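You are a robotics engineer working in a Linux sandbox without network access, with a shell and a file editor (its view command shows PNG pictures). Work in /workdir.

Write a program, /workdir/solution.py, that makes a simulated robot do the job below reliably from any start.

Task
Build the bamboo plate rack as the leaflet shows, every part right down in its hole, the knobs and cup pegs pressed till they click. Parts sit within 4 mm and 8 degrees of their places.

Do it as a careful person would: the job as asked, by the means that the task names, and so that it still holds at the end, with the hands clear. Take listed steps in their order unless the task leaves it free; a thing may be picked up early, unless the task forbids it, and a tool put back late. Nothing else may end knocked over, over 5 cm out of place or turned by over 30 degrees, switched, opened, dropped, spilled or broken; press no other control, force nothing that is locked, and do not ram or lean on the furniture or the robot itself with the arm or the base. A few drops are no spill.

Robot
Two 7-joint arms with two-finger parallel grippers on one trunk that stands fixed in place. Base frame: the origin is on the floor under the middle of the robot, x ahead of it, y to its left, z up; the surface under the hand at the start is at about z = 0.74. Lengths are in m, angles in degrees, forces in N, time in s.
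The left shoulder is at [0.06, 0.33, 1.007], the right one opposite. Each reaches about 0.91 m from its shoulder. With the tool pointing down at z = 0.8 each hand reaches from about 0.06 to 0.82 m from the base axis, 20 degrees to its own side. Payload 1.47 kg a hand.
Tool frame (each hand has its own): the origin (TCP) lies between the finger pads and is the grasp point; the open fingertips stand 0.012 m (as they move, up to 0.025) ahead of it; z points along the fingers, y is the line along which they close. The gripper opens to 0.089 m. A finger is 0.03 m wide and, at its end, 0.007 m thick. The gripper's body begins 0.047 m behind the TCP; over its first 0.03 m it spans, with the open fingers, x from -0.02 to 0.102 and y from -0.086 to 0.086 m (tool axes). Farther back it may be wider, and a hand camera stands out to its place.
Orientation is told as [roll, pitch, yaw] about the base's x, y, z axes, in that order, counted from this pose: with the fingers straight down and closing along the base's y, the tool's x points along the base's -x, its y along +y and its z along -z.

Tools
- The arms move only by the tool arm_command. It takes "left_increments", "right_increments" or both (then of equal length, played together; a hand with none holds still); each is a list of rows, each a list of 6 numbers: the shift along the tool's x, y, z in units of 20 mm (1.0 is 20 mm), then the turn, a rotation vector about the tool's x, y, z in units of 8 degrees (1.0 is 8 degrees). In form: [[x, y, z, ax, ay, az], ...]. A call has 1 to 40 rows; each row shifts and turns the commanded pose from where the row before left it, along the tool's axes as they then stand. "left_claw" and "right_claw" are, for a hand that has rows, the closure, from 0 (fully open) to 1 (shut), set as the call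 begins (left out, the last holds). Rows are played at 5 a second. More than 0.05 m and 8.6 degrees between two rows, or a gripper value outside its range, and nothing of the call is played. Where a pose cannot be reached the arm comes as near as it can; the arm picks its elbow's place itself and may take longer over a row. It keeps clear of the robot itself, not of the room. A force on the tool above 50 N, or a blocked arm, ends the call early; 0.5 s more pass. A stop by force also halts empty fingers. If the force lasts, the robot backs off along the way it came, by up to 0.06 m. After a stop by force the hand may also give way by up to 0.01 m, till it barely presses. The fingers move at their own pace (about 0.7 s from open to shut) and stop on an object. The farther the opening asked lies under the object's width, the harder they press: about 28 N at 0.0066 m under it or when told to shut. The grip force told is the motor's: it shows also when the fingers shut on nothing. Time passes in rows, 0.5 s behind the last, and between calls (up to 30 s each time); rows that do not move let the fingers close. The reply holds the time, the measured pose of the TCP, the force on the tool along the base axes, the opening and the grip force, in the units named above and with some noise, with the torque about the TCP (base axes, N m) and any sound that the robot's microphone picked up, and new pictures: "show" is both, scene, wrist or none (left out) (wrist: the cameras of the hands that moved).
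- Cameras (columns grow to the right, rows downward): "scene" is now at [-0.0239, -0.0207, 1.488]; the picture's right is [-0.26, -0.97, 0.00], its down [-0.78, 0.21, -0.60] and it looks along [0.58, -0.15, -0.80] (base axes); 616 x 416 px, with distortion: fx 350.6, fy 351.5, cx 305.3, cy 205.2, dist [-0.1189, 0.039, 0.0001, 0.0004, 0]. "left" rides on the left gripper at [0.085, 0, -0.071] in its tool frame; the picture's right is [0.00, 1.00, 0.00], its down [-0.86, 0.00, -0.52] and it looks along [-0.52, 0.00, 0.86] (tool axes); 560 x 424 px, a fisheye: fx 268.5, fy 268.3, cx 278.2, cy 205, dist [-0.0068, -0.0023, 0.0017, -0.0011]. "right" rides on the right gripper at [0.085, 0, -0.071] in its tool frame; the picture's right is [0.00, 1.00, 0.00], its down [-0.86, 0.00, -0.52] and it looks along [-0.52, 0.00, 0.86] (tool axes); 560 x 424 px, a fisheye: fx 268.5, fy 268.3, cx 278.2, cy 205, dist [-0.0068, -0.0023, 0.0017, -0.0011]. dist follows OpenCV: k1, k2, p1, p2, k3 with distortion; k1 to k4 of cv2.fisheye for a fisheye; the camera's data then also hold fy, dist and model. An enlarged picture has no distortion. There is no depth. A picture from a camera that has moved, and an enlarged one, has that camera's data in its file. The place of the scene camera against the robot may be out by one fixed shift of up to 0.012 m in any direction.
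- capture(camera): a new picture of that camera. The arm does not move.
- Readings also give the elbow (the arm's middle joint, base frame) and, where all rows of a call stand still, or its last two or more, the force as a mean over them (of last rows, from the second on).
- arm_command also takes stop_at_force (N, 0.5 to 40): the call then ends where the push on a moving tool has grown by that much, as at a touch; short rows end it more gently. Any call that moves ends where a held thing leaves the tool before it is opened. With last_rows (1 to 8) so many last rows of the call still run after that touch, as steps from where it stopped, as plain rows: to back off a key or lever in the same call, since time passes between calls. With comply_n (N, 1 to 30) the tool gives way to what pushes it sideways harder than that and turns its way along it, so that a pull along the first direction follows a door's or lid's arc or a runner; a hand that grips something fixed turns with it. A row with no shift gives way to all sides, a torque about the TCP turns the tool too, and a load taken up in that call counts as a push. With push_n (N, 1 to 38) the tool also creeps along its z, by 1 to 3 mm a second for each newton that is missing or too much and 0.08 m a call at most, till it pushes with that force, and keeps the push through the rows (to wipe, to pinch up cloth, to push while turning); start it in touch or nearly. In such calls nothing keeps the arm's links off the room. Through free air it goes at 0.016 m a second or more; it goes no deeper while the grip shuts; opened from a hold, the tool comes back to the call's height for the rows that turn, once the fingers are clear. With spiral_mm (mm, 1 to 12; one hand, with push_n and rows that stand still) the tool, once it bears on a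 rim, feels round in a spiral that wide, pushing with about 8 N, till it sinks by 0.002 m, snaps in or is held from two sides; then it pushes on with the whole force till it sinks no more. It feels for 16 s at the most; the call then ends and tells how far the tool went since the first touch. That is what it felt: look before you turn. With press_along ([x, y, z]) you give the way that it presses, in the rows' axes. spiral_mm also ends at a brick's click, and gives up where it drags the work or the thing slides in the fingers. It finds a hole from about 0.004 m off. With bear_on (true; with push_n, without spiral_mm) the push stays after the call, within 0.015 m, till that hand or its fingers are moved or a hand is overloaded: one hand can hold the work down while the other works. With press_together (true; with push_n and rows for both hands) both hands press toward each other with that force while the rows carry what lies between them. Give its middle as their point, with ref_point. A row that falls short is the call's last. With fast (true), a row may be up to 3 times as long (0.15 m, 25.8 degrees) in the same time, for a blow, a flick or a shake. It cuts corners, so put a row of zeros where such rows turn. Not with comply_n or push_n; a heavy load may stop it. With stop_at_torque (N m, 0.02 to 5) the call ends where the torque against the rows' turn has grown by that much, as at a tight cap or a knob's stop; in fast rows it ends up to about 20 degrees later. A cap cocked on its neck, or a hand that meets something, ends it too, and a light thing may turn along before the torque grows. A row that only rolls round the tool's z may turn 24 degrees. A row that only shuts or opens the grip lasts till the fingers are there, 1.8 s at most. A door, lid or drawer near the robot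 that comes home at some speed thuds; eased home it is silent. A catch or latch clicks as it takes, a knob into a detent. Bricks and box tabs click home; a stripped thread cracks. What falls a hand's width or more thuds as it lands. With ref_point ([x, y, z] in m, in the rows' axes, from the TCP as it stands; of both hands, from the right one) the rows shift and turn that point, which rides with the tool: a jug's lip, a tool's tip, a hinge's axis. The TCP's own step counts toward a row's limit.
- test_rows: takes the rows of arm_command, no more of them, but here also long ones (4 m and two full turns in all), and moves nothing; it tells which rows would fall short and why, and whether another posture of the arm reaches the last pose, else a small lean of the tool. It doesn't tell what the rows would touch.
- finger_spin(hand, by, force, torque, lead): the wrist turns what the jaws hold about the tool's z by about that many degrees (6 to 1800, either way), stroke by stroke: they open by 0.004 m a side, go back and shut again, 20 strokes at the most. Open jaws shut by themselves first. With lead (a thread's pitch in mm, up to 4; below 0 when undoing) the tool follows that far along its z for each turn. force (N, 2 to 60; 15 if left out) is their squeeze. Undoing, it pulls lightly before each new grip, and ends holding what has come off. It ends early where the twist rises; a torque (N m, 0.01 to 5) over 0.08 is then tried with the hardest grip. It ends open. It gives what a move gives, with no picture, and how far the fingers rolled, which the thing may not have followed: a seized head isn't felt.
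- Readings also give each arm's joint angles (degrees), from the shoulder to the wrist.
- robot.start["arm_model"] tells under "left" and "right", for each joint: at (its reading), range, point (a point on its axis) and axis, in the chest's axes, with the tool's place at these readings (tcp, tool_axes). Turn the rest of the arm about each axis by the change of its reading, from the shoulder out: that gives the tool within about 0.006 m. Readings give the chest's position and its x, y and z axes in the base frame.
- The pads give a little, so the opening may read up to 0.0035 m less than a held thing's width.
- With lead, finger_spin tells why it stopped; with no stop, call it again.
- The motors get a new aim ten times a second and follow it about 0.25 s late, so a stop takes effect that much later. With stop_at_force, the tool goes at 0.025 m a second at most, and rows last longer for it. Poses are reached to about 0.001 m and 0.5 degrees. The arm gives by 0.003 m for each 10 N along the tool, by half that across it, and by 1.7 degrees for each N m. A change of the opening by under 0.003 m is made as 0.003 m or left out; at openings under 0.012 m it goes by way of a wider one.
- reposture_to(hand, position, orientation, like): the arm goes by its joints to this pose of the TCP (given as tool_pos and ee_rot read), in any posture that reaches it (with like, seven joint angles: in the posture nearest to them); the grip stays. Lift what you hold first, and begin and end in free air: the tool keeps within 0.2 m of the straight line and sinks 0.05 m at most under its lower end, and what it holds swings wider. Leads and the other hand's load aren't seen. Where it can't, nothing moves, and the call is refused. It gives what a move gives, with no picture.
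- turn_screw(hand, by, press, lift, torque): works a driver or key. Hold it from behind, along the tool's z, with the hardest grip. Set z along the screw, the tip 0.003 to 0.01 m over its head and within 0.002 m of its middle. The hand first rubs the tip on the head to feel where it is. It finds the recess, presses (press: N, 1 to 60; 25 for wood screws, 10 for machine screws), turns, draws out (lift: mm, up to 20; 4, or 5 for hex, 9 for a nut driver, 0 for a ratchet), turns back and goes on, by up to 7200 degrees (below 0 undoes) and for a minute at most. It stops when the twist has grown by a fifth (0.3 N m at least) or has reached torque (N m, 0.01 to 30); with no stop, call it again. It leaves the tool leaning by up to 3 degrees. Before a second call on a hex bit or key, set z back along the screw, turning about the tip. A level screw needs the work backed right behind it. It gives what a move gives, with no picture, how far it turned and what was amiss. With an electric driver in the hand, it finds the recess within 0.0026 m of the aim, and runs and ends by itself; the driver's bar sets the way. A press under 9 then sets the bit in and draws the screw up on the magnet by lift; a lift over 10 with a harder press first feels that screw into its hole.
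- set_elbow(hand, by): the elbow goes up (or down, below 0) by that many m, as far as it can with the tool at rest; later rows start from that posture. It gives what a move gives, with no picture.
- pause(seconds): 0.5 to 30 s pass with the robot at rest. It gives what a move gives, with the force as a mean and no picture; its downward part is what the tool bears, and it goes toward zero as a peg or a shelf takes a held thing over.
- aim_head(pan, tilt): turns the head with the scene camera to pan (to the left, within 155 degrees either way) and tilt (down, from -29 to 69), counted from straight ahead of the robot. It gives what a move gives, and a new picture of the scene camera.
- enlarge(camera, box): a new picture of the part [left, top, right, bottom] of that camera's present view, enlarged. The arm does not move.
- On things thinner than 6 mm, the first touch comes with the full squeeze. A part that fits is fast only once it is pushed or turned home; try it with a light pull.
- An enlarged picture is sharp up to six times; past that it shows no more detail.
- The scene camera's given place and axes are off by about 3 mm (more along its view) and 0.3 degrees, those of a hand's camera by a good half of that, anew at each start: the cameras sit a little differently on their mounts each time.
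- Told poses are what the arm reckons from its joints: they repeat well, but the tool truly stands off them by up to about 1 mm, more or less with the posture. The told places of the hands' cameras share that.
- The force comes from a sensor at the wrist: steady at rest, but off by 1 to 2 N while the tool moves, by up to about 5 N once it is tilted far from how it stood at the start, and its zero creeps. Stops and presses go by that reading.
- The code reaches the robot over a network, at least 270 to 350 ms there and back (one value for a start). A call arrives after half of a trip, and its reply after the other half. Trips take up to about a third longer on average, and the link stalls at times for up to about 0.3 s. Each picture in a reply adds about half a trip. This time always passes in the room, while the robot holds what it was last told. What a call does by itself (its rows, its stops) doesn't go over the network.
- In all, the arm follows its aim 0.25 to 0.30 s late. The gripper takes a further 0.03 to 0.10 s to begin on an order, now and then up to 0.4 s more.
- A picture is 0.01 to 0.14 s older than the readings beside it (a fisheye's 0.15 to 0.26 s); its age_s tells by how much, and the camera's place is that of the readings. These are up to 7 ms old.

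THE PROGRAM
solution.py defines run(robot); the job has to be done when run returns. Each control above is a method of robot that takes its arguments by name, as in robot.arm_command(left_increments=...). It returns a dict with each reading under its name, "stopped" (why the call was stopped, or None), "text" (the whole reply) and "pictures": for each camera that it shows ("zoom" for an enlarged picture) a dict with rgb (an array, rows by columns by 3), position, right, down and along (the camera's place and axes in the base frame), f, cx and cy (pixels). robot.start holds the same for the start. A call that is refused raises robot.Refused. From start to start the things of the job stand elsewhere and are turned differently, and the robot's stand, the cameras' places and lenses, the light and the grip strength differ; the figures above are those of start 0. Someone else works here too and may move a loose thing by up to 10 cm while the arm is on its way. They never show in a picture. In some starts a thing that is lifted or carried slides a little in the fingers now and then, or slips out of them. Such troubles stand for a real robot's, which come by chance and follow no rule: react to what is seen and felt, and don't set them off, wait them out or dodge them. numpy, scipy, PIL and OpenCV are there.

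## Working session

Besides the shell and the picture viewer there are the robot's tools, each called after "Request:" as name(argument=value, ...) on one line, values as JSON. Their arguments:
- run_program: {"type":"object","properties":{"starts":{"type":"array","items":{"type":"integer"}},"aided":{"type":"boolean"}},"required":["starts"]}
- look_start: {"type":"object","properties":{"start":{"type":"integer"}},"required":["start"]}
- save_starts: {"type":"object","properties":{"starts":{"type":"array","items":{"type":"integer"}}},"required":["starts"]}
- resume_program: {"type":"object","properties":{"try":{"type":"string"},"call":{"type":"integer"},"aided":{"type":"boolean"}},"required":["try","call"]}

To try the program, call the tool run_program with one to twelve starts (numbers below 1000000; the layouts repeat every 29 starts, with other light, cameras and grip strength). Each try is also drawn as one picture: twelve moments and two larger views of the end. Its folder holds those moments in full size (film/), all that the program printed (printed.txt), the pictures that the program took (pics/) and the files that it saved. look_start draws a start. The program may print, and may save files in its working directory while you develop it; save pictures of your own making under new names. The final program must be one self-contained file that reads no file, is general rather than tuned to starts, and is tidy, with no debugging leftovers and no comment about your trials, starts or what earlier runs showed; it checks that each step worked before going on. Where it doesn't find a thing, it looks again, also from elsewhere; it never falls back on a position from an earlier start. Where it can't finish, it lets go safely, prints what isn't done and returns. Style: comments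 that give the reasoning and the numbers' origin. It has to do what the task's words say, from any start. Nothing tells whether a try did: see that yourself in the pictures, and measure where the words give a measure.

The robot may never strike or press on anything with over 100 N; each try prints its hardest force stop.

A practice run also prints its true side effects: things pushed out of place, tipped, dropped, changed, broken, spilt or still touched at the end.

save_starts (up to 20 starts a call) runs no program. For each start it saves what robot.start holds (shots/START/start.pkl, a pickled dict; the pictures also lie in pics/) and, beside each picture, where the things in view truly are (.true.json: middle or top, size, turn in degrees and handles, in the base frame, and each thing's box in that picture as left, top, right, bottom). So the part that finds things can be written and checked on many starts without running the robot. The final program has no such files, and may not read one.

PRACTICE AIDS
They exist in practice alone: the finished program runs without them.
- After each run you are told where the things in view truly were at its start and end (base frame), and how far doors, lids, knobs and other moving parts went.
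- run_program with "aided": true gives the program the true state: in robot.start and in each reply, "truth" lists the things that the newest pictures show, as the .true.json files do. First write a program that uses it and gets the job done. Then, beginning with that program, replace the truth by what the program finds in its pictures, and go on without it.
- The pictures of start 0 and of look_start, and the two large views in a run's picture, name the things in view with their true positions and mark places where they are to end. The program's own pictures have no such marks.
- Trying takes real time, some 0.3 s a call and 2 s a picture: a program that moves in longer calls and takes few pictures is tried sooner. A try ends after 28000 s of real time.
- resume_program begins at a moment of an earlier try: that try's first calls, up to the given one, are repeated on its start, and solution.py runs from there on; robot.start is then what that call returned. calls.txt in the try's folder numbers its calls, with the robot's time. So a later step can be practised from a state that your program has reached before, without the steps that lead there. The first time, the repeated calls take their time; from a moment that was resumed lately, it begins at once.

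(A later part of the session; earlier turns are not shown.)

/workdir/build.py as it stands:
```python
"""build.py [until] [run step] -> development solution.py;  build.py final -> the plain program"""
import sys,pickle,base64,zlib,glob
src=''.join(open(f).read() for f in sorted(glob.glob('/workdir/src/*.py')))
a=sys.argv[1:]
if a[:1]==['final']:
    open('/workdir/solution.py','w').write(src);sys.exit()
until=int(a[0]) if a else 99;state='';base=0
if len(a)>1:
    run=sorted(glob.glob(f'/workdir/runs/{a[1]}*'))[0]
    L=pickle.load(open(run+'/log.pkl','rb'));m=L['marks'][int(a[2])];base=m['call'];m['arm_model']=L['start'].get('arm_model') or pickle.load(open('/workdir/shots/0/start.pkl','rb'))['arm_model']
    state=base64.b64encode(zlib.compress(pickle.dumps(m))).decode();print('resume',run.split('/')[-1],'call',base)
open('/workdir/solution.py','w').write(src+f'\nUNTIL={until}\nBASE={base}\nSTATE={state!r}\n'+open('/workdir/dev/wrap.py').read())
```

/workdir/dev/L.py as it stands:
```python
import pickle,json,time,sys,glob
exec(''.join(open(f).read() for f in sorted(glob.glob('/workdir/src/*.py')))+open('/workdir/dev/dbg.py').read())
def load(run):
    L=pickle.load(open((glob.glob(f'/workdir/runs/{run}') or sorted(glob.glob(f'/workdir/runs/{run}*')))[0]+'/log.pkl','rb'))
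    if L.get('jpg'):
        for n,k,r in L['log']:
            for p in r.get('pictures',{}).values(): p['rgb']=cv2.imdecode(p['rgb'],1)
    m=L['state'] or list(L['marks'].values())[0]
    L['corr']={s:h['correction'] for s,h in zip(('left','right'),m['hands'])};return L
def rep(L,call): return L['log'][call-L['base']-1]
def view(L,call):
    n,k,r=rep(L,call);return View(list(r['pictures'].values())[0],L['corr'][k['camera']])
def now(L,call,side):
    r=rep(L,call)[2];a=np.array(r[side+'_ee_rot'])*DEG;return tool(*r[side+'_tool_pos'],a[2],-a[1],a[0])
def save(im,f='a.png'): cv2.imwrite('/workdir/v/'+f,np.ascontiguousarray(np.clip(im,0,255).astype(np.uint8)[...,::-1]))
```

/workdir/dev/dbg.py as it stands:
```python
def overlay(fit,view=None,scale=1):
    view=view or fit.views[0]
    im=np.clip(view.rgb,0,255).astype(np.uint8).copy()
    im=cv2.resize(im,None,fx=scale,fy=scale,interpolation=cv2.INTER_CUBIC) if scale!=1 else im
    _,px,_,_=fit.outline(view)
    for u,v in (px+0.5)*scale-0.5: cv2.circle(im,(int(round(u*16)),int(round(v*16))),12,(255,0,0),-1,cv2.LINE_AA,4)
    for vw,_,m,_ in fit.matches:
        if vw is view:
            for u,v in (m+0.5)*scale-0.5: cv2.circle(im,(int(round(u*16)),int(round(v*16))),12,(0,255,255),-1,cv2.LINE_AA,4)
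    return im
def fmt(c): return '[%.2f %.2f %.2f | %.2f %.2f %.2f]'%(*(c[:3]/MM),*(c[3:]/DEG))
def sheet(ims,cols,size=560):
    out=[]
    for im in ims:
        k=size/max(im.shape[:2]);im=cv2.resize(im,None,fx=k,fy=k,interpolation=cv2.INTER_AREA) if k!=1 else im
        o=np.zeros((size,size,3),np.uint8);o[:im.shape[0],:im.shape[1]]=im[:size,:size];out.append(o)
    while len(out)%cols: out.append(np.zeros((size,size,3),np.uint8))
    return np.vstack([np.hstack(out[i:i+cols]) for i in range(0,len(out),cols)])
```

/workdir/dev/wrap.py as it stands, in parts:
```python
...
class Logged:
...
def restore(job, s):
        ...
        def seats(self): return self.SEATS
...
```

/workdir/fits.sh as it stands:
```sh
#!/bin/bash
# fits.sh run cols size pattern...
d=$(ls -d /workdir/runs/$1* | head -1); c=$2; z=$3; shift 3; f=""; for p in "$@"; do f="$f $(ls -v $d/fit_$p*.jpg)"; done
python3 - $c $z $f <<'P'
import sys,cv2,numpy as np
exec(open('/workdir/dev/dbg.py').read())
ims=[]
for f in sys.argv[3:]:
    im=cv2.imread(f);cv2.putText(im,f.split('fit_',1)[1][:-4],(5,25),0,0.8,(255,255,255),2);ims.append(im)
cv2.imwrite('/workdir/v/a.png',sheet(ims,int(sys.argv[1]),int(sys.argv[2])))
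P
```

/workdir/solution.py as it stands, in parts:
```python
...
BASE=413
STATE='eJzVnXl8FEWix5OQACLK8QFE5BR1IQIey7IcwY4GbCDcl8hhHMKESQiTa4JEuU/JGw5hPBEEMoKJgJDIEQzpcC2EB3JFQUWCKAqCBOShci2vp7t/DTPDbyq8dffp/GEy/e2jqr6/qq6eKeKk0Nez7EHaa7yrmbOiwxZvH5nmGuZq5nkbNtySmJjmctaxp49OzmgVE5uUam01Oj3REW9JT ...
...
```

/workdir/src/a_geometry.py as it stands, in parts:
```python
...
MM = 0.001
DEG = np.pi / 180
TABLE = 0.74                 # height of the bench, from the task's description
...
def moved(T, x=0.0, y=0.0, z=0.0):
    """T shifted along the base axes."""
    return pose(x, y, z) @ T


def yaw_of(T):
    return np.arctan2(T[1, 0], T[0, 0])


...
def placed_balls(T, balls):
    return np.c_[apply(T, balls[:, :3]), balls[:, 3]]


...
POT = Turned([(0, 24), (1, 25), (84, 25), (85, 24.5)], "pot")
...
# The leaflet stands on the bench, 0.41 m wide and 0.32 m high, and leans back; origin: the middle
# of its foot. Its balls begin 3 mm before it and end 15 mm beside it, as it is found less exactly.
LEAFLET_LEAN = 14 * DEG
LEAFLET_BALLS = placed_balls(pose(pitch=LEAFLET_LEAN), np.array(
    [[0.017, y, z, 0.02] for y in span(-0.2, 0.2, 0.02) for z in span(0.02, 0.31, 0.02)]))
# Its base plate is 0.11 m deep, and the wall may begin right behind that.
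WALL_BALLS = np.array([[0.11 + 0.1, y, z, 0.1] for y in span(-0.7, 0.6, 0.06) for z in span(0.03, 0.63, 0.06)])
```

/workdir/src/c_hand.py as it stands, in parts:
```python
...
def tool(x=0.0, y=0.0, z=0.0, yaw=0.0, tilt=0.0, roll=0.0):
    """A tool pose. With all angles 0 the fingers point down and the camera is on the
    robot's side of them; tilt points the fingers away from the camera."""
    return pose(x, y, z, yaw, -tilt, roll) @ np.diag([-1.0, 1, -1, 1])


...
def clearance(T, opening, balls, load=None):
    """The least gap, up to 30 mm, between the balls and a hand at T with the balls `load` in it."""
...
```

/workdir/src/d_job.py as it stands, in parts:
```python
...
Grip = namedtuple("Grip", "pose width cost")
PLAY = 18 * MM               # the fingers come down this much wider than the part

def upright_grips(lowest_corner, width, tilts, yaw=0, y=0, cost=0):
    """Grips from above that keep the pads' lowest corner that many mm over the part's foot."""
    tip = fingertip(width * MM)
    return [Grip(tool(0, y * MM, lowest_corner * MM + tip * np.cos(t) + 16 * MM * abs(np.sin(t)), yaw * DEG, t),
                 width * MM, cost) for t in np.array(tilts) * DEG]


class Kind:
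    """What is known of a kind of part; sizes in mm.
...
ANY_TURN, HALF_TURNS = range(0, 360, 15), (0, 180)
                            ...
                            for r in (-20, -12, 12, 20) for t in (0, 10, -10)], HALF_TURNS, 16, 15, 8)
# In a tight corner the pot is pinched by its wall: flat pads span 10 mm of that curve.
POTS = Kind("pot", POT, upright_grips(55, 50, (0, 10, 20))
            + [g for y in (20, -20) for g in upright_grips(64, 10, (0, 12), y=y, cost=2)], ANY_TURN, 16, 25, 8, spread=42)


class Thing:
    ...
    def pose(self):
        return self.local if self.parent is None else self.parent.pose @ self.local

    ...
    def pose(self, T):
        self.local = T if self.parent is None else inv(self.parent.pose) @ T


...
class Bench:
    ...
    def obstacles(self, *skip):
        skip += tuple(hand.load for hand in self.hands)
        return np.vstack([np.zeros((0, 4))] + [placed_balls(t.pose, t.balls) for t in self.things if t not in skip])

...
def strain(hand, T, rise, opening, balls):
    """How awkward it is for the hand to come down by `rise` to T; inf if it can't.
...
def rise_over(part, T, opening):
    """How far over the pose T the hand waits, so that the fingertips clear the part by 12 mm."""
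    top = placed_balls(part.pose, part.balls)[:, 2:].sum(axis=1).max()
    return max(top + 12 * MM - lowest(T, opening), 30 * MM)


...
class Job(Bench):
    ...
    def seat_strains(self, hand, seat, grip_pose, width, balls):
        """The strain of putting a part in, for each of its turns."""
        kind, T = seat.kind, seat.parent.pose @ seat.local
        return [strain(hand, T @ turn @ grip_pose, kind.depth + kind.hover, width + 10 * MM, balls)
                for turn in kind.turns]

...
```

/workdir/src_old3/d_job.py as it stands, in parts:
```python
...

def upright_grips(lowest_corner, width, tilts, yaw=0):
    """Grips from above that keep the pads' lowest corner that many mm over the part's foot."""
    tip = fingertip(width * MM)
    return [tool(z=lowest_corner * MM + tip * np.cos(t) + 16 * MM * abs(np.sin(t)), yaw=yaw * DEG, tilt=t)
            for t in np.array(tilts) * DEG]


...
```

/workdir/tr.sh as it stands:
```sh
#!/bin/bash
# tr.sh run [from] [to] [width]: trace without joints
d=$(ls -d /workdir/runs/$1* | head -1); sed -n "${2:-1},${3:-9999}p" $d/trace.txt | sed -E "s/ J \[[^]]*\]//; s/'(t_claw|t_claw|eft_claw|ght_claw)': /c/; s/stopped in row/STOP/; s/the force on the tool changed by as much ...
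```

```bash
cd /workdir && cat > dev/off.py <<'P'
# offline job at a mark of a run
exec(open('/workdir/dev/L.py').read())
UNTIL=99;BASE=0;STATE='';exec(open('/workdir/dev/wrap.py').read())
class Rb: pass
def offline(run,step):
    L=pickle.load(open(sorted(glob.glob(f'/workdir/runs/{run}*'))[0]+'/log.pkl','rb'));m=L['marks'][step]
    r=Rb();r.start=dict(L['start']);r.start['pictures']={h:dict(d['lens'],rgb=np.zeros((2,2,3))) for h,d in zip(('left','right'),m['hands'])}
    j=Job(r);j.SEATS=j.seats();restore(j,m)
    for h in j.hands:
        rs=[x[2] for x in L['log'][:max(m['call']-L['base'],0)] if h.side+'_tool_pos' in x[2]]
        if rs: h.reply=rs[-1]
    return j
P
cat > dev/t24.py <<'P'
exec(open('/workdir/dev/off.py').read())
j=offline('017_start12',16);pot=j.things[-1];pot.pose=pose(0.699,-0.462,TABLE);h=j.right
balls=j.obstacles(pot)
for g in POTS.grips:
    o=g.width+PLAY;R=[]
    for t in POTS.turns:
        T=pot.pose@t@g.pose;R.append((min(clearance(moved(T,z=z),o,balls) for z in (0,.02,.045))/MM,round(yaw_of(t)/DEG),strain(h,T,rise_over(pot,T,o),o,balls)))
    print(np.round(g.pose[:3,3],3),g.width,[np.round(r,1).tolist() for r in sorted(R)[::-1][:4]], min(j.seat_strains(h,j.SEATS[16],g.pose,g.width,j.obstacles(pot,j.frame))))
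print(j.leaflet.pose[:2,3])
P
python3 dev/t24.py
```

```text
[0.    0.    0.076] 0.05 [[-23.0, 0.0, inf], [-33.5, 15.0, inf], [-36.2, -15.0, inf], [-43.0, -30.0, inf]] 0.2593482531820992
[0.    0.    0.079] 0.05 [[-18.8, 30.0, inf], [-19.1, -15.0, inf], [-20.0, 15.0, inf], [-20.0, 0.0, inf]] 0.1372888695842621
[0.   0.   0.08] 0.05 [[-15.4, 30.0, inf], [-20.0, 15.0, inf], [-20.0, 0.0, inf], [-20.0, -15.0, inf]] 0.48919592778795534
[0.    0.02  0.088] 0.01 [[-16.0, 90.0, inf], [-18.7, 75.0, inf], [-20.0, 105.0, inf], [-23.0, 0.0, inf]] 0.01426816901135872
[0.    0.02  0.091] 0.01 [[-7.1, 60.0, inf], [-7.5, 75.0, inf], [-8.2, 45.0, inf], [-9.0, 90.0, inf]] 0.1869526319353112
[ 0.    -0.02   0.088] 0.01 [[-20.0, -75.0, inf], [-20.0, -90.0, inf], [-20.0, -105.0, inf], [-23.0, 0.0, inf]] 0.008432480164492039
[ 0.    -0.02   0.091] 0.01 [[-2.0, 0.0, inf], [-7.9, -15.0, inf], [-9.7, -30.0, inf], [-9.7, 15.0, inf]] 0.16546187631314
[ 0.626 -0.198]
```

```bash
cd /workdir && python3 - <<'P'
def sub(f,a,b,n=1):
    s=open(f).read();assert s.count(a)>=1,(f,a);open(f,'w').write(s.replace(a,b,n))
D='src/d_job.py'
sub(D,'''def upright_grips(lowest_corner, width, tilts, yaw=0, y=0, cost=0):''','''def upright_grips(lowest_corner, width, tilts, yaw=0):''')
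sub(D,'''    return [Grip(tool(0, y * MM, lowest_corner * MM + tip * np.cos(t) + 16 * MM * abs(np.sin(t)), yaw * DEG, t),
                 width * MM, cost) for t in np.array(tilts) * DEG]''','''    return [Grip(tool(z=lowest_corner * MM + tip * np.cos(t) + 16 * MM * abs(np.sin(t)), yaw=yaw * DEG, tilt=t),
                 width * MM, 0) for t in np.array(tilts) * DEG]''')
sub(D,'''# In a tight corner the pot is pinched by its wall: flat pads span 10 mm of that curve.
POTS = Kind("pot", POT, upright_grips(55, 50, (0, 10, 20))
            + [g for y in (20, -20) for g in upright_grips(64, 10, (0, 12), y=y, cost=2)], ANY_TURN, 16, 25, 8, spread=42)
''','''# In a tight corner the pot is pinched by its wall, 16 mm deep; the flat pads stay 11 mm apart there.
WALL_GRIPS = [Grip(tool(0, y * MM, 77 * MM, tilt=t * DEG) @ pose(z=-16 * MM), 11 * MM, 2)
              for y in (19.5, -19.5) for t in (0, 12, 22)]
POTS = Kind("pot", POT, upright_grips(55, 50, (0, 10, 20)) + WALL_GRIPS, ANY_TURN, 16, 25, 8, spread=42)
''')
P
cat >> dev/t24.py <<'P'
for g in POTS.grips[-2:]:
  for a in (-15,0,15,30,45):
    T=pot.pose@pose(yaw=a*DEG)@g.pose
    print(a,[[round(clearance(moved(T,z=z),g.width+PLAY,placed_balls(j.leaflet.pose,B))/MM,1) for z in (0,.02,.045,.08)] for B in (LEAFLET_BALLS,WALL_BALLS)])
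P
python3 dev/t24.py | sed 's/np.float64//g' | tail -17
```

```text
[0.    0.02  0.093] 0.011 [[-16.0, 90.0, inf], [-18.7, 75.0, inf], [-20.0, 105.0, inf], [-23.0, 0.0, inf]] 0.014294781474657096
[-0.003  0.02   0.093] 0.011 [[-6.3, 60.0, inf], [-6.4, 45.0, inf], [-8.1, 75.0, inf], [-10.0, 90.0, inf]] 0.1872473685137305
[-0.006  0.02   0.092] 0.011 [[1.5, 45.0, 3.8], [0.2, 60.0, inf], [-6.4, 75.0, inf], [-10.0, 90.0, inf]] 0.5845048073553156
[ 0.    -0.02   0.093] 0.011 [[-20.0, -75.0, inf], [-20.0, -90.0, inf], [-20.0, -105.0, inf], [-23.0, 0.0, inf]] 0.008408640993812022
[-0.003 -0.02   0.093] 0.011 [[-3.0, 0.0, inf], [-6.4, 15.0, inf], [-8.9, -15.0, inf], [-12.4, -30.0, inf]] 0.1655740906355493
[-0.006 -0.02   0.092] 0.011 [[1.3, 15.0, 3.9], [-1.2, 30.0, inf], [-3.0, 0.0, inf], [-10.6, -15.0, inf]] 0.5524524882271765
[ 0.626 -0.198]
-15 [[(-8.9), (-8.8), (-7.7), (-5.7)], [(5.6), (4.0), (6.5), (4.0)]]
0 [[(-3.0), (-3.0), (-3.0), (-3.0)], [(3.7), (1.3), (3.8), (1.3)]]
15 [[(-0.6), (-1.3), (-1.7), (1.1)], [(-4.0), (-6.4), (-3.7), (-6.4)]]
30 [[(0.8), (3.0), (5.8), (5.4)], [(-18.0), (-17.6), (-15.9), (-17.6)]]
45 [[(6.4), (5.9), (7.0), (9.6)], [(-31.8), (-31.3), (-29.2), (-31.3)]]
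-15 [[(-10.6), (-10.1), (-8.6), (-6.0)], [(21.7), (21.1), (23.7), (21.1)]]
0 [[(-3.0), (-3.0), (-3.0), (-0.5)], [(20.7), (20.0), (23.3), (20.0)]]
15 [[(1.4), (1.3), (3.6), (6.7)], [(10.8), (10.0), (13.7), (10.0)]]
30 [[(8.0), (9.6), (13.3), (17.2)], [(0.1), (0.4), (-1.2), (0.4)]]
45 [[(17.3), (18.4), (20.8), (24.8)], [(-15.3), (-17.2), (-13.9), (-17.2)]]
```

```bash
cd /workdir && cat > dev/t24.py <<'P'
exec(open('/workdir/dev/off.py').read())
j=offline('017_start12',16);pot=j.things[-1];pot.pose=pose(0.699,-0.462,TABLE);h=j.right
balls=j.obstacles(pot)
G=upright_grips(55,50,(30,40,50,60))+[Grip(tool(0.002,-0.0195,0.081,tilt=32*DEG)@pose(z=-0.016),0.011,2)]
for g in G:
    o=g.width+PLAY;R=[]
    for t in POTS.turns:
        T=pot.pose@t@g.pose;R.append((min(clearance(moved(T,z=z),o,balls) for z in (0,.02,.045))/MM,round(yaw_of(t)/DEG),strain(h,T,rise_over(pot,T,o),o,balls)))
    print(np.round(g.pose[:3,3],3),g.width,[np.round(r,1).tolist() for r in sorted(R)[::-1][:4]], min(j.seat_strains(h,j.SEATS[16],g.pose,g.width,j.obstacles(pot,j.frame))))
P
python3 dev/t24.py
```

```text
[0.    0.    0.081] 0.05 [[-12.7, 30.0, inf], [-17.0, 45.0, inf], [-19.3, 15.0, inf], [-20.0, 0.0, inf]] 1.0751550000124583
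[0.    0.    0.081] 0.05 [[-9.7, 30.0, inf], [-12.8, 45.0, inf], [-18.4, 15.0, inf], [-20.0, 0.0, inf]] 1.8759065752273885
[0.    0.    0.081] 0.05 [[-5.9, 30.0, inf], [-8.7, 45.0, inf], [-16.8, 15.0, inf], [-20.0, 0.0, inf]] 2.901028478258687
[0.    0.    0.079] 0.05 [[-3.9, 30.0, inf], [-8.5, 45.0, inf], [-15.7, 15.0, inf], [-20.0, 0.0, inf]] 4.140151705790033
[-0.006 -0.02   0.095] 0.011 [[3.5, 15.0, 3.5], [-0.7, 30.0, inf], [-3.0, 0.0, inf], [-11.3, -15.0, inf]] 1.183033337279795
```

```bash
cd /workdir && sed -i 's/for y in span(-0.2, 0.2, 0.02) for z in span(0.02, 0.31/for y in span(-0.195, 0.195, 0.02) for z in span(0.02, 0.31/; s/end 15 mm beside it/end 10 mm beside it/' src/a_geometry.py && python3 build.py 99 017_start12 16
```

```text
resume 017_start12 call 413
```

Request:
resume_program(try="017_start12", call=413, aided=true)

```text
start 12: the program ran to its end; ended at 861 s after 39 calls; force stops 0; side effects: none; picture: runs/019_start12/film.png
truly, at the start (base frame, m): plate rack frame middle [0.502, -0.093, 0.758], turned -86.0 degrees; plate hoop middle [0.364, 0.17, 0.791], turned -3.0 degrees; plate hoop middle [0.404, 0.169, 0.791], turned -3.0 degrees; plate hoop middle [0.444, 0.167, 0.791], turned -3.0 degrees; plate hoop middle [0.484, 0.165, 0.791], turned -3.0 degrees; plate hoop middle [0.524, 0.163, 0.791], turned -3.0 degrees; plate hoop middle [0.564, 0.162, 0.791], turned -3.0 degrees; plate hoop middle [0.604, 0.16, 0.791], turned -3.0 degrees; cup rail middle [0.295, -0.159, 0.748], turned -85.0 degrees; rack post middle [0.545, -0.382, 0.813], turned -76.0 degrees; rack post middle [0.56, -0.44, 0.813], turned -76.0 degrees; spoon pot middle [0.699, -0.462, 0.782], turned -77.0 degrees; post knob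 middle [0.416, -0.312, 0.751], turned 31.0 degrees; post knob middle [0.361, -0.457, 0.751], turned -31.0 degrees; cup peg middle [0.487, -0.397, 0.787], turned -76.0 degrees; cup peg middle [0.502, -0.455, 0.787], turned -76.0 degrees
truly, at the end (base frame, m): plate rack frame middle [0.502, -0.093, 0.758], turned -86.0 degrees; plate hoop middle [0.477, -0.165, 0.807], turned -86.0 degrees; plate hoop middle [0.475, -0.129, 0.807], turned -86.0 degrees; plate hoop middle [0.472, -0.093, 0.807], turned -86.0 degrees; plate hoop middle [0.469, -0.057, 0.807], turned -86.0 degrees; plate hoop middle [0.466, -0.021, 0.807], turned -86.0 degrees; plate hoop middle [0.461, 0.051, 0.807], turned 94.0 degrees; plate hoop middle [0.464, 0.015, 0.807], turned 94.0 degrees; cup rail middle [0.573, -0.088, 0.876], turned -86.0 degrees; rack post middle [0.584, -0.237, 0.825], turned -132.0 degrees; rack post middle [0.562, 0.062, 0.825], turned -27.0 degrees; spoon pot middle [0.482, -0.223, 0.802], turned -102.0 degrees; post knob middle [0.562, 0.062, 0.895], turned -11.0 degrees; post knob middle [0.584, -0.237, 0.895], turned 3.0 degrees; cup peg middle [0.581, -0.18, 0.911], turned -46.0 degrees; cup peg middle [0.576, -0.119, 0.911], turned 18.0 degrees
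Trying again: the pot isn't where it was.
  found pot [ 48. -14.]
The rack is built.
 t=861
```

```bash
cd /workdir && ./tr.sh 019_start12 18 60 140; ./fits.sh 019_start12 3 420 43 44
```

```text
428 capture camera: right 
429 t=812.1 r n=0 [0.5221,-0.4168,1.0686] [-5.9,9.3,170.4] F [-0.2,0.1,0.1] w 0.0887 0.1  
430 t=816.1 r n=0 [0.6971,-0.4825,1.0624] [0.0,-22.0,15.2] F [-0.4,0.1,0.7] w 0.0887 0.2  
431 t=818.8 r n=9 [0.6974,-0.4825,0.8655] [0.0,-21.9,15.0] F [-0.2,0.2,0.4] w 0.0284 0.0 c0.67 
432 enlarge camera: right,box: [224,90,388,254] 
    fit_432_2_sight pot [1.72 0.93 -0.35 | 0.08 -0.26 -0.00] sup 0.91 sw 0.25 n=354
433 t=820.5 r n=1 [0.6989,-0.4817,0.8578] [-0.2,-22.2,15.1] F [-0.1,-0.1,0.8] w 0.0284 0.0 c0.67 
434 t=822.6 r n=6 [0.6987,-0.4815,0.8317] [-0.1,-22.2,15.0] F [0.0,0.1,0.8] w 0.0284 0.0 at_force: 5,c0.67 
435 t=824.3 r n=3 [0.6988,-0.4817,0.832] [-0.3,-22.2,15.1] F [0.2,-0.4,0.6] w 0.0121 27.5 c1.0 
436 t=825.8 r n=3 [0.6984,-0.4819,0.8469] [-0.2,-22.2,15.1] F [-0.3,0.1,-0.8] w 0.0121 27.8 c1.0 
437 t=830.3 r n=9 [0.6982,-0.4815,1.1009] [-0.1,-22.1,15.0] F [0.5,0.2,-0.8] w 0.0121 28.0 c1.0 
438 t=834.2 r n=0 [0.4799,-0.328,1.1223] [-0.2,18.6,-178.7] F [-0.2,0.4,-0.7] w 0.0121 27.8  
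439 t=838.1 r n=0 [0.4708,-0.2414,1.1013] [0.3,-21.8,-11.3] F [-0.1,-0.2,-0.5] w 0.0116 27.9  
440 t=840.7 r n=9 [0.4706,-0.2409,0.9175] [0.3,-21.8,-11.4] F [-0.2,0.4,-0.6] w 0.0116 28.1 c1.0 
441 enlarge camera: right,box: [180,36,454,310] 
442 t=842.7 r n=3 [0.4705,-0.2412,0.8924] [0.0,-22.0,-10.8] F [0.0,0.3,-0.4] w 0.0116 27.9 c1.0 
443 enlarge camera: right,box: [192,50,452,310] 
    fit_443_3_hand0 pot [0.08 0.08 -0.31 | -1.15 0.04 0.39] sup 0.78 sw 0.22 n=363
      held change [-0.   0.8 -0.7] plain sup 0.78
    fit_443_4_aim_at_seat hole [1.98 0.52 -0.29 | 0.04 -0.01 0.16] sup 0.74 sw -0.24 n=189
444 t=845.9 r n=4 [0.4724,-0.2403,0.8755] [-1.1,-21.9,-10.3] F [-0.3,0.4,-0.2] w 0.0116 27.7 c1.0 
445 t=849.7 r n=20 [0.4725,-0.2409,0.8517] [-1.2,-21.9,-10.3] F [-0.4,0.5,1.3] w 0.0116 27.7 at_force: 9,c1.0 STOP 15 (right hand): 
446 t=851.4 r n=3 [0.4725,-0.2412,0.8529] [-1.0,-21.9,-10.4] F [-1.0,-1.5,3.2] w 0.0207 0.1 c0.76 
447 t=853.5 r n=6 [0.4728,-0.2403,0.8862] [-1.1,-21.9,-10.4] F [-0.2,0.1,0.3] w 0.0213 0.0 c0.76 
448 enlarge camera: right,box: [239,95,385,241] 
    fit_448_5_stands pot [0.11 -0.42 0.98 | -0.05 0.10 -0.00] sup 0.96 sw -0.04 n=220
449 t=856.3 l n=3 [0.3598,0.4397,1.08] [0.1,-0.2,50.2] F [-0.3,0.0,0.1] w 0.0184 0.0 c0.8 
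450 t=857.4 r n=1 [0.4723,-0.2407,0.9058] [-1.0,-22.0,-10.4] F [0.1,0.3,0.3] w 0.0213 0.1 c0.76 
451 t=859.6 r n=0 [0.3599,-0.4401,1.0795] [0.1,-0.2,-49.9] F [-0.4,-0.1,0.2] w 0.0213 0.1  
452 t=861.0 r n=3 [0.3601,-0.44,1.0798] [0.0,-0.1,-49.9] F [-0.3,0.1,0.5] w 0.0213 0.1 c0.76 
```

View /workdir/v/a.png

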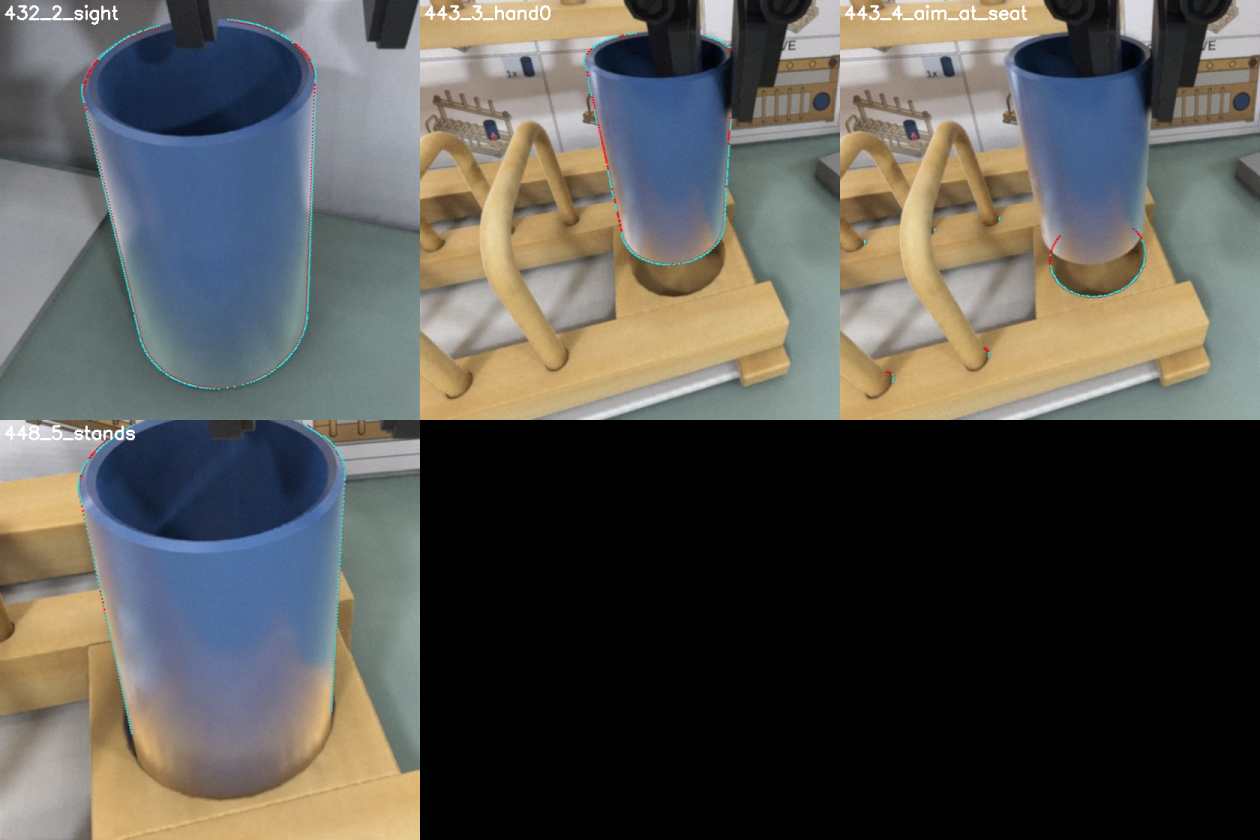

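```bash
cd /workdir && python3 build.py
```

```text
(no output)
```

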